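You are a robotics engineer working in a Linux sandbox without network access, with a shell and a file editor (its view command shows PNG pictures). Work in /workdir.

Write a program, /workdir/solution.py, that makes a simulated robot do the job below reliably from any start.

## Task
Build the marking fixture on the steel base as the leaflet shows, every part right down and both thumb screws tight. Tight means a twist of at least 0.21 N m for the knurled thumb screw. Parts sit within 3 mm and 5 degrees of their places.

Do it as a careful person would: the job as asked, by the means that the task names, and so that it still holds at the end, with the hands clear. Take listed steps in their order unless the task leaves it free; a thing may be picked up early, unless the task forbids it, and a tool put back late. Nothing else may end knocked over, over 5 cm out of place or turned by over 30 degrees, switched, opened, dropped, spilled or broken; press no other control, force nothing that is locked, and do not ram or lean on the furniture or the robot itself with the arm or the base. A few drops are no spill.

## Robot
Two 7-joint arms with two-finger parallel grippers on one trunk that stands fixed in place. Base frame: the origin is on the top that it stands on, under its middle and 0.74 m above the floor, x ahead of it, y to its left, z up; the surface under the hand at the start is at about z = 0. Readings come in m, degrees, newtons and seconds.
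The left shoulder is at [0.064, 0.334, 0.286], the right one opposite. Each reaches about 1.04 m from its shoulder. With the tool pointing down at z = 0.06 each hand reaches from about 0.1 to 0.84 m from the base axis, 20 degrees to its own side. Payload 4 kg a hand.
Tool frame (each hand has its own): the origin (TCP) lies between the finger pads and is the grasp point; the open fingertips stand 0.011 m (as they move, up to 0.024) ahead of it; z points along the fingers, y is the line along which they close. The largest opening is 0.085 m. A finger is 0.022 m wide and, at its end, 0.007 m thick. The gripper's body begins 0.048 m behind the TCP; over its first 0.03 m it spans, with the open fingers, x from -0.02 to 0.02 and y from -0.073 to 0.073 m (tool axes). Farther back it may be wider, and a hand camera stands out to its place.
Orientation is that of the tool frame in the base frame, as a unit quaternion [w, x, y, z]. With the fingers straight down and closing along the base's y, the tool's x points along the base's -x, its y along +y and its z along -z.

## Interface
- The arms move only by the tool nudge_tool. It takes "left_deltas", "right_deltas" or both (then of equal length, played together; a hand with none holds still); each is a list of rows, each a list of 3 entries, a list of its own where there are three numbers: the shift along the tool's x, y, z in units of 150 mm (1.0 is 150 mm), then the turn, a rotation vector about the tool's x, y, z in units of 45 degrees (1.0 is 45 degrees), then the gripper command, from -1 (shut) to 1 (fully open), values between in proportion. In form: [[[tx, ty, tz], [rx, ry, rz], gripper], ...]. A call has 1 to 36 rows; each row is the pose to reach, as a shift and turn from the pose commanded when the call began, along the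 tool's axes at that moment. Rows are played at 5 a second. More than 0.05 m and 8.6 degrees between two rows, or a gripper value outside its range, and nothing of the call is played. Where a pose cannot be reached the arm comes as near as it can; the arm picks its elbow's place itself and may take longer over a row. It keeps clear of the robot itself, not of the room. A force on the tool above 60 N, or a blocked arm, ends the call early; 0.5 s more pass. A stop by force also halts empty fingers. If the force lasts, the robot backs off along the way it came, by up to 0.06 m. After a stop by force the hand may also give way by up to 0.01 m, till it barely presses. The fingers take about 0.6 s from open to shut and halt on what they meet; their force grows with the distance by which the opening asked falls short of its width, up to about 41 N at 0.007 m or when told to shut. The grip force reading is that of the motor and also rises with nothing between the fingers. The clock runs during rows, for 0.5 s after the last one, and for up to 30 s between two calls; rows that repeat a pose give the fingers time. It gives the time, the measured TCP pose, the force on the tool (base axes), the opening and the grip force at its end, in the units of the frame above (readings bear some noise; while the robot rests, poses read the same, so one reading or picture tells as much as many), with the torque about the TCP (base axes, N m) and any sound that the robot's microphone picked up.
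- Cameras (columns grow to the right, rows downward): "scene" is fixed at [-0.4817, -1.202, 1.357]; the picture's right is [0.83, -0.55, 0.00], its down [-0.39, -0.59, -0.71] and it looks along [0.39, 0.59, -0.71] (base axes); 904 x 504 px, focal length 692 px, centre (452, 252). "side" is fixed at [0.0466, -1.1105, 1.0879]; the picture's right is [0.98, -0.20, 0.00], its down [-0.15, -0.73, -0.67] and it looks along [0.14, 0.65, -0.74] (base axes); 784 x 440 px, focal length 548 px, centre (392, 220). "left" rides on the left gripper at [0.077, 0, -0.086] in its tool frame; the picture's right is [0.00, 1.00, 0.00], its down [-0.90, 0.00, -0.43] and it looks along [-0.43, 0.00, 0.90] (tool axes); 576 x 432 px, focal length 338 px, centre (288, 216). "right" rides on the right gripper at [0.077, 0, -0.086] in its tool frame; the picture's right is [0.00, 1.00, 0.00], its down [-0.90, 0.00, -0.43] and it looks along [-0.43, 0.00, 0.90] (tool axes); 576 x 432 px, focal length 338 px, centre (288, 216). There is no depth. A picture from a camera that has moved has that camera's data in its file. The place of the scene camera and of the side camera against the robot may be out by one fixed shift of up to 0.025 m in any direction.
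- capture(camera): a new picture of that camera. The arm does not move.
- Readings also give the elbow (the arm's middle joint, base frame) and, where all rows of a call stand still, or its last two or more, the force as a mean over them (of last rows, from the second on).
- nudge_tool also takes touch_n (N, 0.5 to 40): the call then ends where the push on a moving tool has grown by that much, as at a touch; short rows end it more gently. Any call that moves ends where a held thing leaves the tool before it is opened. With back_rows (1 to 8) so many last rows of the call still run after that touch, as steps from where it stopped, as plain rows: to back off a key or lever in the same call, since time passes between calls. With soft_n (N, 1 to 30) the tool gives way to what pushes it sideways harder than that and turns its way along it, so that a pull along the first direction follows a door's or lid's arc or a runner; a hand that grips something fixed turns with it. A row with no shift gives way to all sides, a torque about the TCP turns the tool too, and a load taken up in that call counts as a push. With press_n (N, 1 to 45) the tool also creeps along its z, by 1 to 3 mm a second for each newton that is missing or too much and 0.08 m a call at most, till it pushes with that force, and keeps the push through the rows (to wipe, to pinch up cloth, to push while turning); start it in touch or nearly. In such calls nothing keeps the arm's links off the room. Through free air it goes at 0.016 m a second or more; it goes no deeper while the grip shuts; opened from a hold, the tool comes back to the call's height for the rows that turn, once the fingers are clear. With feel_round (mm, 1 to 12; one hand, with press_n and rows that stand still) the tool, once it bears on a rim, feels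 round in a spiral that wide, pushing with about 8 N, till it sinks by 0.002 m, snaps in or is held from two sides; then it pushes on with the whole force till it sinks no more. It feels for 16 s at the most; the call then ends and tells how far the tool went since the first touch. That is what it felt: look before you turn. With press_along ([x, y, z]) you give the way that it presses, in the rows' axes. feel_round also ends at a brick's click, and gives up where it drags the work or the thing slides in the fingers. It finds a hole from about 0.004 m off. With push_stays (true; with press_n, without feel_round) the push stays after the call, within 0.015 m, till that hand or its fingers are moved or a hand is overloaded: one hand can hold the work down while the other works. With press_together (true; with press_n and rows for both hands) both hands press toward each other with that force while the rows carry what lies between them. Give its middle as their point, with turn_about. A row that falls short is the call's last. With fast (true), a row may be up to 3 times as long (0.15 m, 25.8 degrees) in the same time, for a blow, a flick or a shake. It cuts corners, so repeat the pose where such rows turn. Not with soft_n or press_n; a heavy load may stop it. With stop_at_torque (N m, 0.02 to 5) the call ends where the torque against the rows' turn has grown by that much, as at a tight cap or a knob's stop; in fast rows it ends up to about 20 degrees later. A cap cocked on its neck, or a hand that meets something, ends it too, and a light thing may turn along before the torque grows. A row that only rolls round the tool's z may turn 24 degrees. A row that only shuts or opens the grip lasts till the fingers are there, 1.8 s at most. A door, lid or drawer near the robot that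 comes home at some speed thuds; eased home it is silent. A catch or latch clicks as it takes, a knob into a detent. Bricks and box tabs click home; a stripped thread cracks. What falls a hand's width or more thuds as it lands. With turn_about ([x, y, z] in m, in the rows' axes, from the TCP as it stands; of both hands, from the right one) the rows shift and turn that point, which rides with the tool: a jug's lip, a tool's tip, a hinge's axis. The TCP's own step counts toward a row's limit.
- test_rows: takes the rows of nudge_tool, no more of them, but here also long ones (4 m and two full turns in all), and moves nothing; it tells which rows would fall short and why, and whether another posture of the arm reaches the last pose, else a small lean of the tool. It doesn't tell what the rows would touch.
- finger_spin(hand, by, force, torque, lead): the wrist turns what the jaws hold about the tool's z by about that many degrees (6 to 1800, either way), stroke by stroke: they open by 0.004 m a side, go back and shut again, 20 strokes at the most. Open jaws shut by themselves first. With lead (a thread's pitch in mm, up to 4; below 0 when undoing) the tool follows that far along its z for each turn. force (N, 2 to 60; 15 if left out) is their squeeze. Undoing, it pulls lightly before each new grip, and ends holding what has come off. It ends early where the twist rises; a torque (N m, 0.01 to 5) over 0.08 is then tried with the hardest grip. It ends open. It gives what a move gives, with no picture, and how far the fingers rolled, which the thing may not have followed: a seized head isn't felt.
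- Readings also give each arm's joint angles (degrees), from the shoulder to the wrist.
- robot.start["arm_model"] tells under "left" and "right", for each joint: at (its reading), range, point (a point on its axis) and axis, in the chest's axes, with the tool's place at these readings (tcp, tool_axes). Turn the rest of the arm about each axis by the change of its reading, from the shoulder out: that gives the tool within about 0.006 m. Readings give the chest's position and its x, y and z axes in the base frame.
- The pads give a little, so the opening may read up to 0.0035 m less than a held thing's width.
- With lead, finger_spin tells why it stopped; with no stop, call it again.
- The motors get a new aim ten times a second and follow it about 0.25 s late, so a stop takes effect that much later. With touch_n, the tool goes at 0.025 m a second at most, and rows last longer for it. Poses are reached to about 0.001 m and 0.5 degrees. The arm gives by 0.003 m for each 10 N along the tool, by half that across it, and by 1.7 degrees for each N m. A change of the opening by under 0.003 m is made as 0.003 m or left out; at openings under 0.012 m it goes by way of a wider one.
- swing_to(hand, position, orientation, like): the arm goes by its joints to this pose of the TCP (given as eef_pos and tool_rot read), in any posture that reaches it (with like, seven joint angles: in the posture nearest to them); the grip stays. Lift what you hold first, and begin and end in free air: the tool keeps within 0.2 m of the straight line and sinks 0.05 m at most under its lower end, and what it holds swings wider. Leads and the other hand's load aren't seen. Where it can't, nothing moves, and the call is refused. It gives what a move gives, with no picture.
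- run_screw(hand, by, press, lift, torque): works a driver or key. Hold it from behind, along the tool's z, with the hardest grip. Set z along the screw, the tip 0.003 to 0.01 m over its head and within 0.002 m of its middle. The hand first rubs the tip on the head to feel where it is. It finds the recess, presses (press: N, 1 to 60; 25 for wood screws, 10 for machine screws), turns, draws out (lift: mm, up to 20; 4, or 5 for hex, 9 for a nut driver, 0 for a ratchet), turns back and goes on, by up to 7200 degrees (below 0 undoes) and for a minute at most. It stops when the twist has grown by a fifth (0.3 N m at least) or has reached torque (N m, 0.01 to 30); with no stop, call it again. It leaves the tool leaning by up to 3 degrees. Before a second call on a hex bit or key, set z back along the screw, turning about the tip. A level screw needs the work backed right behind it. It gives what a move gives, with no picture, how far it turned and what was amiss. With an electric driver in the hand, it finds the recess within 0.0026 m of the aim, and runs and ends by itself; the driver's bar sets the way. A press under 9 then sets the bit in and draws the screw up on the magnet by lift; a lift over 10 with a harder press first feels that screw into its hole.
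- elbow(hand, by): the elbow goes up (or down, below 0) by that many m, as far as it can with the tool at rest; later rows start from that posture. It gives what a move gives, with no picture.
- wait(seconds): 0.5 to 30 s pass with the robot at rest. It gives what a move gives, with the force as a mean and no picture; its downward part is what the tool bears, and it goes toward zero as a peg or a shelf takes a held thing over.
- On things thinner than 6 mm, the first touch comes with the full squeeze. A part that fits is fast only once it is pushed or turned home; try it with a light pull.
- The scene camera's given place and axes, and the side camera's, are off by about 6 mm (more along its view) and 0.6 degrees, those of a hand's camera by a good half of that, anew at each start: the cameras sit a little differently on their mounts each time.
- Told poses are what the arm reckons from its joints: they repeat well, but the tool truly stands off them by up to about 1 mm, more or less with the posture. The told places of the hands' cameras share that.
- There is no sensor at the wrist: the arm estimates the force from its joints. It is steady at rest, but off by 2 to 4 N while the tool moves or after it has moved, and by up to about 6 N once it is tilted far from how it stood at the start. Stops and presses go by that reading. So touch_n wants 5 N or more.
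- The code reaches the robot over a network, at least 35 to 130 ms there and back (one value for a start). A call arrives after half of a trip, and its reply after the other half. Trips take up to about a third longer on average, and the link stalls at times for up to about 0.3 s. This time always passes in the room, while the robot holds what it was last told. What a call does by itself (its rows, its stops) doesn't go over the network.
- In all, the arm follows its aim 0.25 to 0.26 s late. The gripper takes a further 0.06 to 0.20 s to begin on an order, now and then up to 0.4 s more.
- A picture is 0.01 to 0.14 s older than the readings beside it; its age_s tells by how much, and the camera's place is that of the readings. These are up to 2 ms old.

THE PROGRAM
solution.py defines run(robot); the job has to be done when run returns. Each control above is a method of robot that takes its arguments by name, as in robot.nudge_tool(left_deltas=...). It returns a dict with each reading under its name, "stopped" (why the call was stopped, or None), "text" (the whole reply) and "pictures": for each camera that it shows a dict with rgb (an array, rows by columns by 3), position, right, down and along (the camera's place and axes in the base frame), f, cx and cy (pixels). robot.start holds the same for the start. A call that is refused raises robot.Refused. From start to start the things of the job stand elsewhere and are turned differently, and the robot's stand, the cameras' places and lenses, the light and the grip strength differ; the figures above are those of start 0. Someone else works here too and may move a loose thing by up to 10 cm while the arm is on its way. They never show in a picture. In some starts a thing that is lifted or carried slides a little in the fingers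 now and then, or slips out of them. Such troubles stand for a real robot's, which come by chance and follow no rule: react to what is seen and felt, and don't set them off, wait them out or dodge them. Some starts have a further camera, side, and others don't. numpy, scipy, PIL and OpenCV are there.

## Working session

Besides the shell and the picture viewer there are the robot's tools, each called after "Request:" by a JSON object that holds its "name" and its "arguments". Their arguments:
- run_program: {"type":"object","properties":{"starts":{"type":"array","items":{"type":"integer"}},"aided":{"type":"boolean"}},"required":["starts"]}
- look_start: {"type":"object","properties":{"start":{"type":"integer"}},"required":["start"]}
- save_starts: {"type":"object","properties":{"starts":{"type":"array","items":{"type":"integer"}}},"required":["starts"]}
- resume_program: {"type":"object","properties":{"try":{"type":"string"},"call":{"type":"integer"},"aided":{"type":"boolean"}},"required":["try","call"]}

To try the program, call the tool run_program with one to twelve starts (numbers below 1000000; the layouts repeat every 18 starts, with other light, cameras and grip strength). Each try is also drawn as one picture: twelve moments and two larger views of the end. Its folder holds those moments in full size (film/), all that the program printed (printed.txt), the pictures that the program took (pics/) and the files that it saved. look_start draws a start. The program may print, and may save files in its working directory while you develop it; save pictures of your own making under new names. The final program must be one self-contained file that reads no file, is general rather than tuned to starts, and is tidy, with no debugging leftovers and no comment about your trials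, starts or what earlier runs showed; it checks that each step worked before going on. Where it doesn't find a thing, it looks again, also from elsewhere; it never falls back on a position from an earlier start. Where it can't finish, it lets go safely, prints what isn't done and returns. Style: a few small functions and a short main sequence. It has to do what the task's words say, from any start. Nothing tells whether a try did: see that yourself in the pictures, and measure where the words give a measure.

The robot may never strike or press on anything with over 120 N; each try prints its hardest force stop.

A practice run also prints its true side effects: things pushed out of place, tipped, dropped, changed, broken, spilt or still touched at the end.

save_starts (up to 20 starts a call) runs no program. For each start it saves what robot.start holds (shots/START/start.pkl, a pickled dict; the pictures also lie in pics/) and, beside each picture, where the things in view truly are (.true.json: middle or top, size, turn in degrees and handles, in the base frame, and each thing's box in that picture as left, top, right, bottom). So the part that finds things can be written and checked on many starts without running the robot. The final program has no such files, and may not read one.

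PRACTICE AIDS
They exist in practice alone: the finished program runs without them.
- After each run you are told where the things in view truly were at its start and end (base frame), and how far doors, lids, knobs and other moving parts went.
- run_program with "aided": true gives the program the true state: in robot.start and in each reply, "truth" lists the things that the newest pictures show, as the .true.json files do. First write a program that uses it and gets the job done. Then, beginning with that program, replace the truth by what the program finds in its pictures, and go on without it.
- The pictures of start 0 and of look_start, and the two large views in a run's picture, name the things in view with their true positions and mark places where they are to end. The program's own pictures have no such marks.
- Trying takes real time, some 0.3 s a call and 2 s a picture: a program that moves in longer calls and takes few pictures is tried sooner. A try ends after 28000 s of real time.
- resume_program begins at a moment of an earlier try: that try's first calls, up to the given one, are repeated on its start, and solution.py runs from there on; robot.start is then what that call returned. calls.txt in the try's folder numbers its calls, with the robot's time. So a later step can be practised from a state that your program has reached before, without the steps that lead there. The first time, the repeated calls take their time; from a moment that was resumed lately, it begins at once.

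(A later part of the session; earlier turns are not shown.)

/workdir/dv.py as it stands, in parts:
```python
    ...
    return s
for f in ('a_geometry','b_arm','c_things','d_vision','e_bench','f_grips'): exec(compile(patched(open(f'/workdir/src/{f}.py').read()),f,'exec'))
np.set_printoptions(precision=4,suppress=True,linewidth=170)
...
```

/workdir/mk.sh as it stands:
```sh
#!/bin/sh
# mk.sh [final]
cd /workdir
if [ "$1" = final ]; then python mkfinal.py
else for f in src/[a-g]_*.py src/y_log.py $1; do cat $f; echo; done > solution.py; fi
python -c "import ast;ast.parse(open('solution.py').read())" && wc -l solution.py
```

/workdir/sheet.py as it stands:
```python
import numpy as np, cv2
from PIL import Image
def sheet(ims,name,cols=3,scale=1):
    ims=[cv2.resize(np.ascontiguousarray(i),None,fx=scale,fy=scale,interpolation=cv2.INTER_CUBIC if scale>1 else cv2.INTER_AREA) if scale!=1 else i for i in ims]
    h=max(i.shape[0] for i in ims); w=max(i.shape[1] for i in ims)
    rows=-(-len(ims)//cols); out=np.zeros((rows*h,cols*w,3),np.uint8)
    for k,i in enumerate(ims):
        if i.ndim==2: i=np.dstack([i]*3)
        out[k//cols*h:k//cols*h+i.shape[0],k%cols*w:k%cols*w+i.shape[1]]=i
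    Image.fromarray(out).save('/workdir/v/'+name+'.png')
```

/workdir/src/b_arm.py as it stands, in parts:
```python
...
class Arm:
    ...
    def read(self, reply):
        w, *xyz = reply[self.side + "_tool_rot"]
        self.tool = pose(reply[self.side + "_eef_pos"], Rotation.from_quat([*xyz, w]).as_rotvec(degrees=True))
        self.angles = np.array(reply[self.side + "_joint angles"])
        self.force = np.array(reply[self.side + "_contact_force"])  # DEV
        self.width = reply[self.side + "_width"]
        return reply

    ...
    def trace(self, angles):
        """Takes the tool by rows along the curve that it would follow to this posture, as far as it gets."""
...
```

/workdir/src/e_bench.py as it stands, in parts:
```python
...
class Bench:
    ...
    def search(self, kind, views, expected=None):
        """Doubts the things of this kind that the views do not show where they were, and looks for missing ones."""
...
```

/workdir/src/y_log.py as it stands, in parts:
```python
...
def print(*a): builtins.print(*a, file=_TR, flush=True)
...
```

Request:
{"name": "resume_program", "arguments": {"try": "046_start113", "call": 283, "aided": true}}

```text
start 113: the program ran to its end; ended at 1390 s after 67 calls; force stops 0; side effects: none; picture: runs/048_start113/film.png
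truly, at the start (base frame, m): blue nest plate middle [0.382, 0.222, 0.017], turned -1.0 degrees; dowel pin middle [0.536, -0.257, 0.015], turned 16.0 degrees; grooved post middle [0.457, -0.33, 0.046], turned -90.0 degrees; dowel pin middle [0.151, -0.286, 0.015], turned -106.0 degrees; grooved post middle [0.457, -0.39, 0.046], turned 90.0 degrees; round spigot middle [0.12, 0.225, 0.011], turned 28.0 degrees; brass stop pin middle [0.445, 0.127, 0.019], turned 104.0 degrees; round spigot middle [0.577, 0.299, 0.011], turned -90.0 degrees; brass stop pin middle [0.337, 0.287, 0.019], turned -79.0 degrees; round spigot middle [0.173, 0.359, 0.011], turned 139.0 degrees; brass stop pin middle [0.481, 0.13, 0.019], turned 69.0 degrees; orange beam shield middle [0.362, -0.215, 0.049], turned -72.0 degrees; knurled thumb screw middle [0.598, -0.343, 0.014], turned 64.0 degrees; knurled thumb screw middle [0.338, -0.503, 0.014], turned 91.0 degrees; plate rest middle [0.382, 0.222, 0.006], turned -91.0 degrees; shield rest middle [0.362, -0.215, 0.01], turned -72.0 degrees
truly, at the end (base frame, m): blue nest plate middle [0.264, -0.005, 0.023], turned -90.0 degrees; dowel pin middle [0.25, -0.113, 0.018], turned 11.0 degrees; grooved post middle [0.457, -0.33, 0.046], turned -90.0 degrees; dowel pin middle [0.25, 0.103, 0.018], turned -107.0 degrees; grooved post middle [0.457, -0.39, 0.046], turned 90.0 degrees; round spigot middle [0.12, 0.225, 0.011], turned 28.0 degrees; brass stop pin middle [0.445, 0.127, 0.019], turned 104.0 degrees; round spigot middle [0.577, 0.299, 0.011], turned -90.0 degrees; brass stop pin middle [0.337, 0.287, 0.019], turned -79.0 degrees; round spigot middle [0.173, 0.359, 0.011], turned 139.0 degrees; brass stop pin middle [0.481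, 0.13, 0.019], turned 69.0 degrees; orange beam shield middle [0.362, -0.215, 0.049], turned -72.0 degrees; knurled thumb screw middle [0.264, -0.14, 0.032], turned 104.0 degrees; knurled thumb screw middle [0.264, 0.13, 0.032], turned 30.0 degrees; shield rest middle [0.362, -0.215, 0.01], turned -72.0 degrees; screw block middle [0.377, -0.36, 0.008], turned -90.0 degrees
35.0
left None -90 38.0 ['-21.0', 'it turns too hard, or the strokes slip, at about 0.40 N m']
left 0.05 200 36.0 ['0.0', 'the twist at the wrist rose to the torque asked for']
left 0.1 200 35.0 ['1.0', 'the twist at the wrist rose to the torque asked for']
left 0.15 200 35.0 ['0.0', 'the twist at the wrist rose to the torque asked for']
left 0.2 200 34.0 ['1.0', 'the twist at the wrist rose to the torque asked for']
left 0.25 200 33.0 ['2.0', 'the twist at the wrist rose to the torque asked for']
left 0.3 200 33.0 ['1.0', 'the twist at the wrist rose to the torque asked for']
left 0.3 200 33.0 ['0.0', 'the twist at the wrist rose to the torque asked for']
left 0.35 200 33.0 ['1.0', 'the twist at the wrist rose to the torque asked for']
left 0.4 200 31.0 ['56.0', 'the twist at the wrist rose to the torque asked for']
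left 0.5 200 30.0 ['200.0']
111.0
right None -90 114.0 ['-8.0', 'it turns too hard, or the strokes slip, at about 0.41 N m']
right 0.05 200 112.0 ['0.0', 'the twist at the wrist rose to the torque asked for']
right 0.1 200 112.0 ['0.0', 'the twist at the wrist rose to the torque asked for']
right 0.15 200 110.0 ['0.0', 'the twist at the wrist rose to the torque asked for']
right 0.2 200 109.0 ['0.0', 'the twist at the wrist rose to the torque asked for']
right 0.25 200 108.0 ['1.0', 'the twist at the wrist rose to the torque asked for']
right 0.3 200 107.0 ['1.0', 'the twist at the wrist rose to the torque asked for']
right 0.3 200 107.0 ['1.0', 'the twist at the wrist rose to the torque asked for']
right 0.35 200 107.0 ['1.0', 'the twist at the wrist rose to the torque asked for']
right 0.4 200 106.0 ['30.0', 'the twist at the wrist rose to the torque asked for']
right 0.5 200 104.0 ['200.0']
END [t1390 v2 cpu1] [] []
```

```bash
cd /workdir && for d in runs/0{24,26,38,39,40,43,46}_*; do n=$(grep -c "spun" $d/trace.txt); m=$(grep -c "spun.*rose to the torque" $d/trace.txt); echo "$n/$m"; done | sort | uniq -c; grep -h spun runs/0{24,26,38,39,40,43,46}_*/trace.txt | grep -o "stopped.*" | cut -c1-90 | sort | uniq -c; python - <<'EOF'
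import glob,re
tot=[]
for d in sorted(glob.glob('/workdir/runs/0[234][0-9]_*')):
    try: t=open(d+'/trace.txt').read()
    except: continue
    s=0
    for l in t.split('\n'):
        if 'spun' in l and 'rolled' in l:
            s+=float(re.search(r'rolled: (-?[\d.]+)',l).group(1))
            if 'rose to' in l: tot.append((s,d[-12:])); s=0
tot.sort(); print(len(tot),tot[:6],tot[-12:])
EOF
```

```text
      5 0/0
     56 4/2
     19 5/2
      2 7/2
      2 8/2
    158 stopped: the twist at the wrist rose to the torque asked for']
174 [(1681.0, '/038_start72'), (1682.0, '/024_start38'), (1682.0, '/024_start41'), (1682.0, '/039_start84'), (1682.0, '/040_start97'), (1682.0, '/040_start98')] [(1730.0, '/026_start57'), (1730.0, '/038_start66'), (1730.0, '046_start113'), (1731.0, '/026_start64'), (1731.0, '/040_start90'), (1731.0, '043_start109'), (1733.0, '/038_start75'), (1738.0, '/039_start79'), (1740.0, '/040_start93'), (1768.0, '/038_start67'), (1822.0, '/026_start56'), (1862.0, '/022_start34')]
```

```bash
cd /workdir && export OMP_NUM_THREADS=1 && (python t_close.py 046_start116 > /tmp/new.txt 2>&1; python t_plan.py 0 13 > /tmp/newp.txt 2>&1) & cd /workdir && mkdir -p /tmp/oldw && cp dv.py lg.py t_close.py t_plan.py t_find.py sheet.py /tmp/oldw/ && sed -i 's#/workdir/src/#/workdir/old/src_0715/#' /tmp/oldw/dv.py && ln -sfn /workdir/data /tmp/oldw/data && cd /tmp/oldw && OMP_NUM_THREADS=1 python t_close.py 046_start116 > /tmp/old.txt 2>&1;  OMP_NUM_THREADS=1 python t_plan.py 0 13 > /tmp/oldp.txt 2>&1; wait; diff /tmp/old.txt /tmp/new.txt; cat /tmp/new.txt; diff <(sed 's/ [0-9]*s$//' /tmp/oldp.txt) <(sed 's/ [0-9]*s$//' /tmp/newp.txt) && echo same plans; tail -3 /tmp/newp.txt
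```

```text
046_start116 
  n 25
same plans
 grooved [ 0.47 -0.23] t0 C0.48 r g0.24 c0.01/0.23 lean0/0 tip50 j3 4/19 2s
 grooved [ 0.47 -0.29] t0 C0.26 r g0.24 c0.01/0.01 lean0/0 tip50 j3 1/13 0s
 beam sh [ 0.35 -0.13] t0 C0.40 r g0.28 c0.01/0.11 lean0/0 tip50 j3 6/19 0s
```

```bash
cd /workdir && ./mk.sh final && python - <<'EOF'
import ast,re,collections
s=open('solution.py').read(); t=ast.parse(s)
names=collections.Counter(re.findall(r'[A-Za-z_]\w*',s))
defs=[]
for n in ast.walk(t):
    if isinstance(n,(ast.FunctionDef,ast.ClassDef)): defs.append(n.name)
    if isinstance(n,ast.Name) and isinstance(n.ctx,ast.Store): defs.append(n.id)
    if isinstance(n,ast.Attribute) and isinstance(n.ctx,ast.Store): defs.append(n.attr)
    if isinstance(n,ast.alias): defs.append(n.asname or n.name)
print('once:',[d for d in set(defs) if names[d]<2])
for f in ast.walk(t):
    if isinstance(f,ast.FunctionDef):
        used={n.id for n in ast.walk(f) if isinstance(n,ast.Name) and isinstance(n.ctx,ast.Load)}
        un=[a.arg for a in f.args.args if a.arg not in used and a.arg not in('self','_')]+[n.id for n in ast.walk(f) if isinstance(n,ast.Name) and isinstance(n.ctx,ast.Store) and n.id not in used and n.id!='_']
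        if un: print(f.name,un)
L=sorted(((f.end_lineno-f.lineno+1,f.name) for f in ast.walk(t) if isinstance(f,ast.FunctionDef)),reverse=True); print(len(L),L[:10])
print(max(map(len,s.split('\n'))), re.findall(r'.*(?:DEV|dbg|truth|open\(|pickle).*',s))
EOF
tail -290 solution.py | head -130
```

```text
1668 solution.py
once: ['__add__', '__post_init__']
colour_match ['total', 'total']
165 [(25, 'fit'), (24, 'route'), (22, '__init__'), (21, 'plan_move'), (21, 'access'), (19, 'rate'), (19, 'match'), (18, 'pass_across'), (18, 'fallen'), (17, 'search')]
120 []
    return min(pairs, key=lambda pair: pair[0].cost, default=None)


def spinning_move(bench, screw):
    """How to hold the screw for spinning: from straight above or, beside an arm's foot, leaning away from that."""
    away = min(((screw.frame[:3, 3] - arm.pivots[0]) * (1, 1, 0) for arm in bench.arms), key=length)
    is_cramped = length(away) < 0.17
    grip = tips_grip(SCREW, 0.028, shift(z=0.034) @ DOWN @ turn(y=-7 * is_cramped) @ shift(z=7 * MM))
    frames, room = likenesses(SCREW, screw.frame), bench.room(screw)
    costs = hand_costs(grip, frames, room) + is_cramped * 10 * (1 - grip.tool(frames)[:, :3, 0] @ unit(away))
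    if costs.max() == np.inf:
        raise Trouble("there is no room to spin the screw")
    return either_arm(bench, grip, frames, costs, room)


# ---------------------------------------------------------------- the work

def holds(arm, grip):
    return abs(arm.width - grip.width) < min(4 * MM, 0.6 * grip.width)


def check_hold(arm, grip):
    if not holds(arm, grip):
        raise Trouble(f"the {grip.kind.name} is not in the hand")


def go_over(bench, arm, posture):
    bench.park(bench.other(arm))
    if not bench.go(arm, posture[None]):
        arm.shun(posture)
        raise Trouble(f"the {arm.side} arm finds no clear way")


def edge_in(arm, goal):
    """Takes the tool the last stretch to the goal, slowly, and stops at a touch."""
    arm.line(goal, 5 * MM, touch_n=10)
    if length(arm.tool[:3, 3] - goal[:3, 3]) > 3 * MM:
        arm.shun(arm.angles)
        raise Trouble("something is in the hand's way")


def straddle(arm, goal):
    """Sets the wide open fingers about a thing that is just as wide: one against its edge first, then the other."""
    edge = shift(y=OPEN / 2, z=fingertip(OPEN) - 4 * MM)
    tilted = goal @ edge @ turn(x=8) @ inverse(edge)
    edge_in(arm, tilted @ shift(y=4 * MM))
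    arm.line(tilted @ shift(y=-MM), 2 * MM)
    arm.line(goal @ shift(y=-4 * MM), MM, touch_n=12)


def close_on(arm, grip, frame):
    """Brings the open hand about the part in this pose, and shuts it."""
    (straddle if grip.width == OPEN else edge_in)(arm, grip.tool(frame))
    arm.grip(0)
    check_hold(arm, grip)
    arm.load = grip


def rise(arm, balls):
    arm.line(lofted(arm.tool, balls), 0.02)


def withdraw(arm, grip):
    """Opens the hand, and takes it back and up from where it worked."""
    is_free, arm.load = arm.width < 0.4 * grip.width and arm.tool[2, 3] > LOFT + 0.02, None
    arm.grip(grip.width + SPARE)
    if not is_free:
        arm.line(arm.tool @ shift(z=-BACK), 0.02)
    rise(arm, hand_balls(arm.width))


def reach_for(bench, part, arm, grip, way):
    """Brings the open hand before the part, and takes a last look at it."""
    arm.grip(grip.width + SPARE)
    go_over(bench, arm, way.empty)
    arm.line(grip.tool(way.frame) @ shift(z=-BACK))
    seen = Thing(part.kind, way.frame)
    support = fit(seen, [bench.view(arm)], bench.scene(part), (3, 3, 0.5, 0.5, 0.5, 2))
    if support < 0.3:
        rise(arm, hand_balls(arm.width))
        raise Trouble(f"the {part.kind.name} is not where it was")
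    part.frame = seen.frame


def press_down(arm, force, shifts=np.zeros((2, 3)), **options):
    """Presses the tool straight down, while it makes these shifts."""
    goals = [pose(each) @ arm.tool for each in shifts]
    return arm.play(goals, press_n=force, press_along=(arm.tool[:3, :3].T @ -UP).tolist(), **options)


def set_in(arm, grip, goal, depth):
    """Lowers the held part to the goal, feeling for the hole of this depth where it lands on the rim."""
    rim = depth
    for width, share in ((4, 0.45), (6, 0.45), (8, 0.75)):
        arm.line(shift(z=rim + 0.015) @ grip.tool(goal), 0.02)
        check_hold(arm, grip)
        arm.line(shift(z=rim + 0.006) @ grip.tool(goal), 0.01)
        for options in ({"feel_round": width}, {}):
            press_down(arm, 10, **options)
            check_hold(arm, grip)
            height = (arm.tool @ grip.held)[2, 3] - goal[2, 3]
            if height < rim - depth + share * min(depth, 0.027):
                return
        rim = max(rim, height)  # The part may have slid down in the fingers.
    raise Trouble(f"the {grip.kind.name} does not go in")


def set_down(arm, grip, goal):
    """Lowers the held part till it bears on what is under it."""
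    arm.line(shift(z=0.03) @ grip.tool(goal), 0.02)
    arm.line(shift(z=-3 * MM) @ grip.tool(goal), 2 * MM, touch_n=8)


def carry(bench, arm, grip, way):
    """Lifts the held part and takes it over its place."""
    rise(arm, grip.balls())
    check_hold(arm, grip)
    go_over(bench, arm, way.loaded)
    check_hold(arm, grip)


def deliver(bench, part, move, put):
    """Takes the held part where the move says and puts it there; failing that back, or else straight down."""
    arm, grip = move.arm, move.grip
    place = bench.as_reckoned(arm, move.place.frame)
    for way, goal, put in ((move.place, place, put), (move.pick, part.frame, set_down)):
        try:
            if way and holds(arm, grip):
                carry(bench, arm, grip, way)
                put(arm, grip, goal)
```

Request:
{"name": "run_program", "arguments": {"starts": [125,126,127,128,129,130,131,132,133,134,135,136], "aided": false}}

```text
start 125: the program ran to its end; ended at 2339 s after 771 calls; force stops 0; side effects: none; picture: runs/049_start125/film.png
truly, at the start (base frame, m): blue nest plate middle [0.398, 0.297, 0.017], turned 5.0 degrees; dowel pin middle [0.218, -0.369, 0.015], turned 79.0 degrees; grooved post middle [0.413, -0.281, 0.046], turned -57.0 degrees; dowel pin middle [0.125, -0.181, 0.015], turned 51.0 degrees; grooved post middle [0.446, -0.331, 0.046], turned 123.0 degrees; round spigot middle [0.207, 0.538, 0.011], turned 134.0 degrees; brass stop pin middle [0.391, 0.203, 0.019], turned 75.0 degrees; round spigot middle [0.59, 0.485, 0.011], turned 157.0 degrees; brass stop pin middle [0.3, 0.514, 0.019], turned 12.0 degrees; round spigot middle [0.18, 0.305, 0.011], turned 38.0 degrees; brass stop pin middle [0.511, 0.448, 0.019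], turned -126.0 degrees; orange beam shield middle [0.341, -0.182, 0.049], turned -90.0 degrees; knurled thumb screw middle [0.346, -0.325, 0.024], turned -57.0 degrees; knurled thumb screw middle [0.373, -0.421, 0.017], turned -43.0 degrees; fixture leaflet middle [0.603, -0.037, 0.133], turned -87.0 degrees; shield rest middle [0.341, -0.182, 0.01], turned -90.0 degrees
truly, at the end (base frame, m): blue nest plate middle [0.264, 0.045, 0.023], turned -90.0 degrees; dowel pin middle [0.25, 0.153, 0.018], turned -11.0 degrees; grooved post middle [0.337, -0.075, 0.046], turned 90.0 degrees; dowel pin middle [0.25, -0.063, 0.018], turned 175.0 degrees; grooved post middle [0.337, 0.165, 0.046], turned -90.0 degrees; round spigot middle [0.264, -0.025, 0.029], turned 151.0 degrees; brass stop pin middle [0.284, 0.086, 0.037], turned -15.0 degrees; round spigot middle [0.264, 0.045, 0.029], turned -160.0 degrees; brass stop pin middle [0.284, -0.053, 0.037], turned -52.0 degrees; round spigot middle [0.264, 0.115, 0.029], turned 177.0 degrees; brass stop pin middle [0.284, 0.016, 0.037], turned -24.0 degrees; orange beam shield middle [0.337, 0.046, 0.073], turned 180.0 degrees; knurled thumb screw middle [0.264, -0.09, 0.032], turned 86.0 degrees; knurled thumb screw middle [0.264, 0.18, 0.032], turned 16.0 degrees
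brass pin: stopped (left hand): the held thing left the tool; the commanded pose is now the measured one
brass pin: the brass pin is not in the hand
The fixture is built.

start 126: the program ran to its end; ended at 2542 s after 775 calls; force stops 0; side effects: none; picture: runs/049_start126/film.png
truly, at the start (base frame, m): blue nest plate middle [0.277, 0.09, 0.017], turned 0.0 degrees; dowel pin middle [0.377, -0.485, 0.015], turned 65.0 degrees; grooved post middle [0.326, -0.48, 0.046], turned -97.0 degrees; dowel pin middle [0.411, -0.445, 0.015], turned 156.0 degrees; grooved post middle [0.319, -0.54, 0.046], turned 83.0 degrees; round spigot middle [0.525, 0.17, 0.011], turned 135.0 degrees; brass stop pin middle [0.233, 0.045, 0.016], turned 46.0 degrees; round spigot middle [0.025, 0.191, 0.011], turned 48.0 degrees; brass stop pin middle [0.396, 0.002, 0.019], turned -173.0 degrees; round spigot middle [0.226, 0.387, 0.011], turned 27.0 degrees; orange beam shield middle [0.272, -0.391, 0.049], turned -90.0 degrees; knurled thumb screw middle [0.445, -0.578, 0.014], turned -154.0 degrees; knurled thumb screw middle [0.223, -0.646, 0.014], turned 79.0 degrees; fixture leaflet middle [0.598, -0.145, 0.133], turned -90.0 degrees; shield rest middle [0.272, -0.391, 0.01], turned -90.0 degrees; screw block middle [0.243, -0.501, 0.008], turned -97.0 degrees
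truly, at the end (base frame, m): blue nest plate middle [0.164, -0.155, 0.023], turned -90.0 degrees; dowel pin middle [0.15, -0.047, 0.018], turned -166.0 degrees; grooved post middle [0.237, -0.275, 0.046], turned 90.0 degrees; dowel pin middle [0.15, -0.263, 0.018], turned -79.0 degrees; grooved post middle [0.237, -0.035, 0.046], turned -90.0 degrees; round spigot middle [0.164, -0.085, 0.029], turned -34.0 degrees; brass stop pin middle [0.184, -0.114, 0.037], turned -90.0 degrees; round spigot middle [0.164, -0.155, 0.029], turned -177.0 degrees; brass stop pin middle [0.184, -0.184, 0.037], turned 112.0 degrees; round spigot middle [0.163, -0.225, 0.029], turned -163.0 degrees; brass stop pin middle [0.183, -0.254, 0.037], turned -133.0 degrees; orange beam shield middle [0.237, -0.156, 0.073], turned 0.0 degrees; knurled thumb screw middle [0.164, -0.29, 0.032], turned 99.0 degrees; knurled thumb screw middle [0.164, -0.02, 0.032], turned 153.0 degrees
spigot: stopped (left hand): the held thing left the tool; the commanded pose is now the measured one
spigot: the spigot is not in the hand
spigot: the spigot is not in the hand
brass pin: stopped (left hand): the arm was blocked (upper arm on something outside); the commanded pose is now the measured one
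The fixture is built.

start 127: the program ran to its end; ended at 1913 s after 593 calls; force stops 0; side effects: none; picture: runs/049_start127/film.png
truly, at the start (base frame, m): blue nest plate middle [0.387, 0.286, 0.017], turned -7.0 degrees; dowel pin middle [0.371, 0.003, 0.015], turned -62.0 degrees; grooved post middle [0.457, -0.28, 0.046], turned -90.0 degrees; dowel pin middle [0.212, -0.336, 0.015], turned 106.0 degrees; grooved post middle [0.457, -0.34, 0.046], turned 90.0 degrees; round spigot middle [0.647, 0.35, 0.011], turned -96.0 degrees; brass stop pin middle [0.424, 0.116, 0.019], turned 39.0 degrees; brass stop pin middle [0.461, 0.081, 0.019], turned 128.0 degrees; round spigot middle [0.191, 0.41, 0.011], turned -142.0 degrees; brass stop pin middle [0.43, 0.359, 0.019], turned -79.0 degrees; orange beam shield middle [0.291, -0.186, 0.049], turned -88.0 degrees; knurled thumb screw middle [0.534, -0.357, 0.014], turned -155.0 degrees; knurled thumb screw middle [0.281, -0.439, 0.014], turned 145.0 degrees; fixture leaflet middle [0.624, -0.02, 0.133], turned -83.0 degrees; shield rest middle [0.291, -0.186, 0.01], turned -88.0 degrees; screw block middle [0.377, -0.31, 0.008], turned -90.0 degrees
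truly, at the end (base frame, m): blue nest plate middle [0.264, 0.046, 0.023], turned -90.0 degrees; dowel pin middle [0.25, 0.153, 0.018], turned -91.0 degrees; grooved post middle [0.337, -0.075, 0.046], turned 90.0 degrees; dowel pin middle [0.25, -0.063, 0.018], turned -102.0 degrees; grooved post middle [0.337, 0.165, 0.046], turned -90.0 degrees; round spigot middle [0.264, 0.115, 0.029], turned 24.0 degrees; brass stop pin middle [0.284, 0.017, 0.037], turned -109.0 degrees; round spigot middle [0.264, -0.024, 0.029], turned -173.0 degrees; brass stop pin middle [0.284, 0.086, 0.037], turned 68.0 degrees; round spigot middle [0.264, 0.045, 0.029], turned 57.0 degrees; brass stop pin middle [0.285, -0.054, 0.037], turned -95.0 degrees; orange beam shield middle [0.337, 0.045, 0.073], turned 180.0 degrees; knurled thumb screw middle [0.264, -0.09, 0.032], turned 127.0 degrees; knurled thumb screw middle [0.264, 0.18, 0.032], turned 70.0 degrees
truly, parts that move: brown mailer left inner wall turns from 90 (shut) to 0 (open) degrees: 0 at the start, 0 to 0 on the way, 0 at the end
The fixture is built.

start 128: the program ran to its end; ended at 1981 s after 633 calls; force stops 0; side effects: none; picture: runs/049_start128/film.png
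truly, at the start (base frame, m): blue nest plate middle [0.355, 0.194, 0.017], turned 1.0 degrees; dowel pin middle [0.158, -0.426, 0.015], turned -147.0 degrees; grooved post middle [0.447, -0.38, 0.046], turned -88.0 degrees; dowel pin middle [0.564, -0.376, 0.015], turned 50.0 degrees; grooved post middle [0.45, -0.439, 0.046], turned 92.0 degrees; round spigot middle [0.433, 0.485, 0.011], turned -94.0 degrees; brass stop pin middle [0.565, 0.336, 0.019], turned -91.0 degrees; round spigot middle [0.105, 0.179, 0.011], turned 86.0 degrees; brass stop pin middle [0.491, 0.133, 0.019], turned -96.0 degrees; round spigot middle [0.192, 0.44, 0.011], turned 61.0 degrees; brass stop pin middle [0.097, 0.081, 0.019], turned -141.0 degrees; orange beam shield middle [0.359, -0.288, 0.049], turned -79.0 degrees; knurled thumb screw middle [0.244, -0.42, 0.014], turned 66.0 degrees; knurled thumb screw middle [0.264, -0.538, 0.014], turned 107.0 degrees; fixture leaflet middle [0.62, -0.118, 0.133], turned -83.0 degrees; plate rest middle [0.355, 0.194, 0.006], turned -89.0 degrees
truly, at the end (base frame, m): blue nest plate middle [0.264, -0.055, 0.023], turned -90.0 degrees; dowel pin middle [0.25, 0.053, 0.018], turned 101.0 degrees; grooved post middle [0.337, -0.175, 0.046], turned 90.0 degrees; dowel pin middle [0.25, -0.163, 0.018], turned 169.0 degrees; grooved post middle [0.337, 0.065, 0.046], turned -90.0 degrees; round spigot middle [0.264, -0.125, 0.029], turned -82.0 degrees; brass stop pin middle [0.285, -0.154, 0.037], turned -29.0 degrees; round spigot middle [0.263, 0.015, 0.029], turned 64.0 degrees; brass stop pin middle [0.284, -0.084, 0.037], turned 177.0 degrees; round spigot middle [0.264, -0.055, 0.029], turned -119.0 degrees; brass stop pin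 middle [0.284, -0.014, 0.037], turned -71.0 degrees; orange beam shield middle [0.337, -0.056, 0.073], turned 180.0 degrees; knurled thumb screw middle [0.264, -0.19, 0.032], turned 130.0 degrees; knurled thumb screw middle [0.264, 0.08, 0.032], turned 8.0 degrees
The fixture is built.

start 129: the program ran to its end; ended at 2022 s after 630 calls; force stops 0; side effects: none; picture: runs/049_start129/film.png
truly, at the start (base frame, m): blue nest plate middle [0.379, 0.252, 0.017], turned 1.0 degrees; dowel pin middle [0.423, -0.116, 0.015], turned 51.0 degrees; grooved post middle [0.393, -0.375, 0.046], turned -95.0 degrees; dowel pin middle [0.417, -0.197, 0.015], turned -95.0 degrees; grooved post middle [0.388, -0.435, 0.046], turned 85.0 degrees; round spigot middle [0.183, 0.477, 0.011], turned -123.0 degrees; brass stop pin middle [0.41, 0.082, 0.019], turned -139.0 degrees; round spigot middle [0.573, 0.361, 0.011], turned 173.0 degrees; brass stop pin middle [0.12, 0.16, 0.019], turned -77.0 degrees; round spigot middle [0.309, 0.513, 0.011], turned -95.0 degrees; brass stop pin middle [0.092, 0.41, 0.019], turned 145.0 degrees; orange beam shield middle [0.283, -0.234, 0.049], turned -108.0 degrees; knurled thumb screw middle [0.313, -0.368, 0.024], turned -95.0 degrees; knurled thumb screw middle [0.475, -0.356, 0.014], turned 68.0 degrees; fixture leaflet middle [0.622, -0.081, 0.133], turned -93.0 degrees; plate rest middle [0.379, 0.252, 0.006], turned -89.0 degrees
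truly, at the end (base frame, m): blue nest plate middle [0.263, -0.005, 0.023], turned -90.0 degrees; dowel pin middle [0.25, -0.113, 0.018], turned 57.0 degrees; grooved post middle [0.337, -0.125, 0.046], turned 90.0 degrees; dowel pin middle [0.25, 0.103, 0.018], turned 102.0 degrees; grooved post middle [0.337, 0.115, 0.046], turned -90.0 degrees; round spigot middle [0.264, -0.005, 0.029], turned -66.0 degrees; brass stop pin middle [0.283, 0.036, 0.037], turned 146.0 degrees; round spigot middle [0.264, 0.065, 0.029], turned -53.0 degrees; brass stop pin middle [0.283, -0.034, 0.037], turned 63.0 degrees; round spigot middle [0.263, -0.074, 0.029], turned 157.0 degrees; brass stop pin middle [0.283, -0.103, 0.037], turned -170.0 degrees; orange beam shield middle [0.337, -0.004, 0.073], turned 180.0 degrees; knurled thumb screw middle [0.264, 0.13, 0.032], turned -78.0 degrees; knurled thumb screw middle [0.264, -0.14, 0.032], turned -159.0 degrees
brass pin: the left arm finds no clear way
The fixture is built.

start 130: the program ran to its end; ended at 2627 s after 818 calls; force stops 0; side effects: none; picture: runs/049_start130/film.png
truly, at the start (base frame, m): blue nest plate middle [0.376, 0.185, 0.017], turned 1.0 degrees; dowel pin middle [0.554, -0.177, 0.015], turned 77.0 degrees; grooved post middle [0.462, -0.376, 0.046], turned -96.0 degrees; dowel pin middle [0.214, -0.415, 0.015], turned 57.0 degrees; grooved post middle [0.456, -0.436, 0.046], turned 84.0 degrees; round spigot middle [0.551, 0.375, 0.011], turned -74.0 degrees; brass stop pin middle [0.29, 0.46, 0.019], turned 88.0 degrees; round spigot middle [0.617, 0.237, 0.011], turned 90.0 degrees; brass stop pin middle [0.444, -0.145, 0.019], turned 46.0 degrees; round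 spigot middle [0.551, -0.054, 0.011], turned 32.0 degrees; brass stop pin middle [0.307, 0.406, 0.019], turned 168.0 degrees; orange beam shield middle [0.416, -0.274, 0.049], turned -84.0 degrees; knurled thumb screw middle [0.382, -0.368, 0.024], turned -96.0 degrees; knurled thumb screw middle [0.402, -0.522, 0.014], turned 3.0 degrees; plate rest middle [0.376, 0.185, 0.006], turned -89.0 degrees; shield rest middle [0.416, -0.274, 0.01], turned -84.0 degrees
truly, at the end (base frame, m): blue nest plate middle [0.264, -0.056, 0.023], turned -90.0 degrees; dowel pin middle [0.25, -0.163, 0.018], turned -124.0 degrees; grooved post middle [0.337, -0.175, 0.046], turned 90.0 degrees; dowel pin middle [0.25, 0.053, 0.018], turned 34.0 degrees; grooved post middle [0.337, 0.065, 0.046], turned -90.0 degrees; round spigot middle [0.264, -0.125, 0.029], turned 170.0 degrees; brass stop pin middle [0.285, -0.155, 0.037], turned 13.0 degrees; round spigot middle [0.264, -0.056, 0.029], turned -32.0 degrees; brass stop pin middle [0.284, -0.015, 0.037], turned -135.0 degrees; round spigot middle [0.264, 0.015, 0.029], turned 99.0 degrees; brass stop pin middle [0.284, -0.084, 0.037], turned -127.0 degrees; orange beam shield middle [0.337, -0.054, 0.073], turned 0.0 degrees; knurled thumb screw middle [0.264, -0.19, 0.032], turned 114.0 degrees; knurled thumb screw middle [0.264, 0.08, 0.032], turned -113.0 degrees
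dowel: the dowel is not in the hand
dowel: stopped (left hand): the held thing left the tool; the commanded pose is now the measured one
nest plate: the nest plate is not in the hand
brass pin: stopped (left hand): the held thing left the tool; the commanded pose is now the measured one
grooved post: the grooved post is not in the hand
The fixture is built.

start 131: the program ran to its end; ended at 1838 s after 576 calls; force stops 0; side effects: none; picture: runs/049_start131/film.png
truly, at the start (base frame, m): blue nest plate middle [0.382, 0.222, 0.017], turned -1.0 degrees; dowel pin middle [0.536, -0.257, 0.015], turned 16.0 degrees; grooved post middle [0.457, -0.33, 0.046], turned -90.0 degrees; dowel pin middle [0.151, -0.286, 0.015], turned -106.0 degrees; grooved post middle [0.457, -0.39, 0.046], turned 90.0 degrees; round spigot middle [0.12, 0.225, 0.011], turned 28.0 degrees; brass stop pin middle [0.445, 0.127, 0.019], turned 104.0 degrees; round spigot middle [0.577, 0.299, 0.011], turned -90.0 degrees; brass stop pin middle [0.337, 0.287, 0.019], turned -79.0 degrees; round spigot middle [0.173, 0.359, 0.011], turned 139.0 degrees; brass stop pin middle [0.481, 0.13, 0.019], turned 69.0 degrees; orange beam shield middle [0.362, -0.215, 0.049], turned -72.0 degrees; knurled thumb screw middle [0.598, -0.343, 0.014], turned 64.0 degrees; knurled thumb screw middle [0.338, -0.503, 0.014], turned 91.0 degrees; shield rest middle [0.362, -0.215, 0.01], turned -72.0 degrees; fixture leaflet middle [0.654, -0.019, 0.133], turned -91.0 degrees
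truly, at the end (base frame, m): blue nest plate middle [0.263, -0.005, 0.023], turned -90.0 degrees; dowel pin middle [0.25, -0.113, 0.018], turned 148.0 degrees; grooved post middle [0.337, -0.125, 0.046], turned 90.0 degrees; dowel pin middle [0.25, 0.103, 0.018], turned -124.0 degrees; grooved post middle [0.337, 0.115, 0.046], turned -90.0 degrees; round spigot middle [0.264, 0.065, 0.029], turned -32.0 degrees; brass stop pin middle [0.283, 0.036, 0.037], turned 45.0 degrees; round spigot middle [0.264, -0.005, 0.029], turned -19.0 degrees; brass stop pin middle [0.283, -0.104, 0.037], turned -14.0 degrees; round spigot middle [0.264, -0.075, 0.029], turned -108.0 degrees; brass stop pin middle [0.284, -0.034, 0.037], turned 85.0 degrees; orange beam shield middle [0.337, -0.004, 0.073], turned 0.0 degrees; knurled thumb screw middle [0.264, -0.14, 0.032], turned -156.0 degrees; knurled thumb screw middle [0.264, 0.13, 0.032], turned 83.0 degrees
The fixture is built.

start 132: the program ran to its end; ended at 2551 s after 811 calls; force stops 0; side effects: none; picture: runs/049_start132/film.png
truly, at the start (base frame, m): blue nest plate middle [0.291, 0.2, 0.017], turned -4.0 degrees; dowel pin middle [0.171, -0.176, 0.015], turned -167.0 degrees; grooved post middle [0.457, -0.38, 0.046], turned -90.0 degrees; dowel pin middle [0.242, -0.356, 0.015], turned -89.0 degrees; grooved post middle [0.457, -0.44, 0.046], turned 90.0 degrees; round spigot middle [0.175, 0.373, 0.011], turned 52.0 degrees; brass stop pin middle [0.534, 0.079, 0.019], turned -143.0 degrees; round spigot middle [0.517, 0.38, 0.017], turned -115.0 degrees; brass stop pin middle [0.447, 0.453, 0.019], turned 107.0 degrees; round spigot middle [0.261, 0.368, 0.011], turned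 -60.0 degrees; brass stop pin middle [0.449, -0.041, 0.019], turned -151.0 degrees; orange beam shield middle [0.382, -0.279, 0.049], turned -91.0 degrees; knurled thumb screw middle [0.401, -0.349, 0.018], turned 89.0 degrees; knurled thumb screw middle [0.555, -0.477, 0.014], turned 85.0 degrees; fixture leaflet middle [0.636, -0.164, 0.133], turned -87.0 degrees; shield rest middle [0.382, -0.279, 0.01], turned -91.0 degrees
truly, at the end (base frame, m): blue nest plate middle [0.264, -0.056, 0.023], turned -90.0 degrees; dowel pin middle [0.25, -0.163, 0.018], turned 11.0 degrees; grooved post middle [0.337, 0.065, 0.046], turned -90.0 degrees; dowel pin middle [0.25, 0.053, 0.018], turned 101.0 degrees; grooved post middle [0.337, -0.175, 0.046], turned 90.0 degrees; round spigot middle [0.264, -0.055, 0.029], turned -103.0 degrees; brass stop pin middle [0.283, -0.085, 0.037], turned 143.0 degrees; round spigot middle [0.263, -0.125, 0.029], turned -57.0 degrees; brass stop pin middle [0.283, -0.155, 0.037], turned 154.0 degrees; round spigot middle [0.264, 0.015, 0.029], turned 9.0 degrees; brass stop pin middle [0.284, -0.015, 0.037], turned 43.0 degrees; orange beam shield middle [0.337, -0.055, 0.073], turned -180.0 degrees; knurled thumb screw middle [0.264, 0.08, 0.032], turned 92.0 degrees; knurled thumb screw middle [0.264, -0.19, 0.032], turned 8.0 degrees
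nest plate: the nest plate is not in the hand
thumb screw: stopped (right hand): the held thing left the tool; the commanded pose is now the measured one
thumb screw: stopped (right hand): the held thing left the tool; the commanded pose is now the measured one
thumb screw: the thumb screw is not in the hand
thumb screw: the thumb screw is not in the hand
grooved post: the grooved post is not in the hand
The fixture is built.

start 133: the program ran to its end; ended at 2076 s after 616 calls; force stops 0; side effects: none; picture: runs/049_start133/film.png
truly, at the start (base frame, m): blue nest plate middle [0.405, 0.07, 0.017], turned -2.0 degrees; dowel pin middle [0.454, -0.402, 0.015], turned -147.0 degrees; grooved post middle [0.385, -0.464, 0.046], turned -85.0 degrees; dowel pin middle [0.397, -0.61, 0.015], turned -48.0 degrees; grooved post middle [0.39, -0.524, 0.046], turned 95.0 degrees; round spigot middle [0.092, 0.216, 0.011], turned 136.0 degrees; brass stop pin middle [0.106, 0.01, 0.019], turned 178.0 degrees; round spigot middle [0.462, -0.102, 0.011], turned -134.0 degrees; brass stop pin middle [0.431, 0.136, 0.019], turned -65.0 degrees; round spigot middle [0.322, 0.35, 0.011], turned -20.0 degrees; brass stop pin middle [0.403, -0.047, 0.019], turned -115.0 degrees; orange beam shield middle [0.303, -0.384, 0.049], turned -96.0 degrees; knurled thumb screw middle [0.473, -0.538, 0.014], turned 50.0 degrees; knurled thumb screw middle [0.569, -0.521, 0.014], turned 20.0 degrees; screw block middle [0.308, -0.501, 0.008], turned -85.0 degrees; plate rest middle [0.405, 0.07, 0.006], turned -92.0 degrees
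truly, at the end (base frame, m): blue nest plate middle [0.263, -0.155, 0.023], turned -90.0 degrees; dowel pin middle [0.25, -0.263, 0.018], turned -166.0 degrees; grooved post middle [0.337, -0.275, 0.046], turned 90.0 degrees; dowel pin middle [0.25, -0.047, 0.018], turned 84.0 degrees; grooved post middle [0.337, -0.035, 0.046], turned -90.0 degrees; round spigot middle [0.263, -0.154, 0.029], turned -124.0 degrees; brass stop pin middle [0.284, -0.184, 0.037], turned -55.0 degrees; round spigot middle [0.263, -0.084, 0.029], turned -53.0 degrees; brass stop pin middle [0.283, -0.253, 0.037], turned 179.0 degrees; round spigot middle [0.263, -0.224, 0.029], turned 33.0 degrees; brass stop pin middle [0.283, -0.114, 0.037], turned -115.0 degrees; orange beam shield middle [0.338, -0.156, 0.073], turned -180.0 degrees; knurled thumb screw middle [0.264, -0.29, 0.032], turned 17.0 degrees; knurled thumb screw middle [0.264, -0.02, 0.032], turned 37.0 degrees
thumb screw: the thumb screw is not where it was
The fixture is built.

start 134: the program ran to its end; ended at 2810 s after 927 calls; force stops 0; side effects: none; picture: runs/049_start134/film.png
truly, at the start (base frame, m): blue nest plate middle [0.406, 0.279, 0.017], turned -3.0 degrees; dowel pin middle [0.497, -0.38, 0.015], turned 180.0 degrees; grooved post middle [0.441, -0.276, 0.046], turned -89.0 degrees; dowel pin middle [0.435, -0.425, 0.015], turned -118.0 degrees; grooved post middle [0.442, -0.336, 0.046], turned 91.0 degrees; round spigot middle [0.323, 0.555, 0.011], turned -17.0 degrees; brass stop pin middle [0.224, 0.528, 0.019], turned -3.0 degrees; round spigot middle [0.164, 0.395, 0.011], turned -156.0 degrees; brass stop pin middle [0.287, 0.35, 0.019], turned 168.0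 degrees; round spigot middle [0.575, 0.402, 0.011], turned 85.0 degrees; brass stop pin middle [0.516, 0.075, 0.019], turned 106.0 degrees; orange beam shield middle [0.369, -0.181, 0.049], turned -74.0 degrees; knurled thumb screw middle [0.213, -0.304, 0.014], turned -177.0 degrees; knurled thumb screw middle [0.378, -0.432, 0.014], turned 157.0 degrees; shield rest middle [0.369, -0.181, 0.01], turned -74.0 degrees; spigot block middle [0.377, 0.427, 0.008], turned -90.0 degrees
truly, at the end (base frame, m): blue nest plate middle [0.264, 0.045, 0.023], turned -90.0 degrees; dowel pin middle [0.25, -0.063, 0.018], turned 78.0 degrees; grooved post middle [0.337, 0.165, 0.046], turned -90.0 degrees; dowel pin middle [0.25, 0.153, 0.018], turned 124.0 degrees; grooved post middle [0.337, -0.075, 0.046], turned 90.0 degrees; round spigot middle [0.264, -0.025, 0.029], turned 45.0 degrees; brass stop pin middle [0.284, -0.054, 0.037], turned 117.0 degrees; round spigot middle [0.264, 0.115, 0.029], turned 91.0 degrees; brass stop pin middle [0.285, 0.016, 0.037], turned -73.0 degrees; round spigot middle [0.265, 0.045, 0.029], turned 130.0 degrees; brass stop pin middle [0.284, 0.086, 0.037], turned -27.0 degrees; orange beam shield middle [0.337, 0.046, 0.073], turned 180.0 degrees; knurled thumb screw middle [0.264, -0.09, 0.032], turned 142.0 degrees; knurled thumb screw middle [0.264, 0.18, 0.032], turned -62.0 degrees
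dowel: the dowel is not in the hand
thumb screw: the thumb screw is not in the hand
thumb screw: stopped (left hand): the held thing left the tool; the commanded pose is now the measured one
thumb screw: the thumb screw is not in the hand
brass pin: stopped (left hand): the held thing left the tool; the commanded pose is now the measured one
grooved post: the grooved post does not go in
The fixture is built.

start 135: the program ran to its end; ended at 1880 s after 600 calls; force stops 0; side effects: none; picture: runs/049_start135/film.png
truly, at the start (base frame, m): blue nest plate middle [0.43, 0.192, 0.017], turned 7.0 degrees; dowel pin middle [0.574, -0.35, 0.015], turned 94.0 degrees; grooved post middle [0.434, -0.417, 0.046], turned -100.0 degrees; dowel pin middle [0.467, -0.066, 0.015], turned 164.0 degrees; grooved post middle [0.424, -0.476, 0.046], turned 80.0 degrees; round spigot middle [0.176, 0.276, 0.011], turned -65.0 degrees; brass stop pin middle [0.38, 0.463, 0.019], turned -57.0 degrees; round spigot middle [0.268, 0.437, 0.011], turned -178.0 degrees; brass stop pin middle [0.52, 0.291, 0.019], turned -151.0 degrees; round spigot middle [0.521, 0.453, 0.011], turned -65.0 degrees; brass stop pin middle [0.649, 0.314, 0.019], turned -14.0 degrees; orange beam shield middle [0.293, -0.281, 0.049], turned -90.0 degrees; knurled thumb screw middle [0.356, -0.403, 0.024], turned -100.0 degrees; knurled thumb screw middle [0.319, -0.491, 0.018], turned -78.0 degrees; fixture leaflet middle [0.643, -0.103, 0.133], turned -93.0 degrees; spigot block middle [0.377, 0.327, 0.008], turned -90.0 degrees
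truly, at the end (base frame, m): blue nest plate middle [0.264, -0.056, 0.023], turned -90.0 degrees; dowel pin middle [0.25, 0.053, 0.018], turned 34.0 degrees; grooved post middle [0.337, -0.175, 0.046], turned 90.0 degrees; dowel pin middle [0.25, -0.163, 0.018], turned 78.0 degrees; grooved post middle [0.337, 0.065, 0.046], turned -90.0 degrees; round spigot middle [0.264, 0.014, 0.029], turned -78.0 degrees; brass stop pin middle [0.283, -0.154, 0.037], turned -147.0 degrees; round spigot middle [0.264, -0.125, 0.029], turned -42.0 degrees; brass stop pin middle [0.284, -0.014, 0.037], turned 43.0 degrees; round spigot middle [0.264, -0.055, 0.029], turned -116.0 degrees; brass stop pin middle [0.283, -0.084, 0.037], turned 0.0 degrees; orange beam shield middle [0.337, -0.054, 0.073], turned 180.0 degrees; knurled thumb screw middle [0.264, -0.19, 0.032], turned 80.0 degrees; knurled thumb screw middle [0.264, 0.08, 0.032], turned 54.0 degrees
spigot: the spigot is not in the hand
The fixture is built.

start 136: the program ran to its end; ended at 2006 s after 606 calls; force stops 0; side effects: none; picture: runs/049_start136/film.png
truly, at the start (base frame, m): blue nest plate middle [0.361, 0.195, 0.017], turned 0.0 degrees; dowel pin middle [0.273, -0.348, 0.015], turned -20.0 degrees; grooved post middle [0.377, -0.415, 0.046], turned -75.0 degrees; dowel pin middle [0.183, -0.191, 0.015], turned 7.0 degrees; grooved post middle [0.392, -0.473, 0.046], turned 105.0 degrees; round spigot middle [0.366, 0.399, 0.013], turned 163.0 degrees; brass stop pin middle [0.376, 0.11, 0.019], turned 155.0 degrees; round spigot middle [0.091, 0.227, 0.011], turned 127.0 degrees; brass stop pin middle [0.462, -0.07, 0.019], turned -73.0 degrees; round spigot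 middle [0.519, 0.085, 0.011], turned -19.0 degrees; brass stop pin middle [0.488, -0.035, 0.019], turned -69.0 degrees; orange beam shield middle [0.382, -0.267, 0.049], turned -79.0 degrees; knurled thumb screw middle [0.557, -0.358, 0.014], turned -101.0 degrees; knurled thumb screw middle [0.487, -0.431, 0.014], turned 131.0 degrees; shield rest middle [0.382, -0.267, 0.01], turned -79.0 degrees; plate rest middle [0.361, 0.195, 0.006], turned -90.0 degrees
truly, at the end (base frame, m): blue nest plate middle [0.264, -0.056, 0.023], turned -90.0 degrees; dowel pin middle [0.25, -0.163, 0.018], turned 101.0 degrees; grooved post middle [0.337, -0.175, 0.046], turned 90.0 degrees; dowel pin middle [0.25, 0.053, 0.018], turned 170.0 degrees; grooved post middle [0.337, 0.065, 0.046], turned -90.0 degrees; round spigot middle [0.264, -0.125, 0.029], turned -13.0 degrees; brass stop pin middle [0.284, -0.015, 0.037], turned 95.0 degrees; round spigot middle [0.264, -0.055, 0.029], turned -20.0 degrees; brass stop pin middle [0.284, -0.085, 0.037], turned -47.0 degrees; round spigot middle [0.265, 0.015, 0.029], turned -3.0 degrees; brass stop pin middle [0.284, -0.155, 0.037], turned -3.0 degrees; orange beam shield middle [0.337, -0.056, 0.073], turned 180.0 degrees; knurled thumb screw middle [0.264, -0.19, 0.032], turned 175.0 degrees; knurled thumb screw middle [0.264, 0.08, 0.032], turned -31.0 degrees
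thumb screw: the thumb screw is not where it was
The fixture is built.
```

```bash
cd /workdir && ls runs | tail -15 && cat runs/049_start126/printed.txt | head -80 && grep -n -i "block" runs/049_start126/calls.txt | cut -c1-400
```

```text
046_start124
047_start113
048_start113
049_start125
049_start126
049_start127
049_start128
049_start129
049_start130
049_start131
049_start132
049_start133
049_start134
049_start135
049_start136
spigot: stopped (left hand): the held thing left the tool; the commanded pose is now the measured one
spigot: the spigot is not in the hand
spigot: the spigot is not in the hand
brass pin: stopped (left hand): the arm was blocked (upper arm on something outside); the commanded pose is now the measured one
The fixture is built.
```

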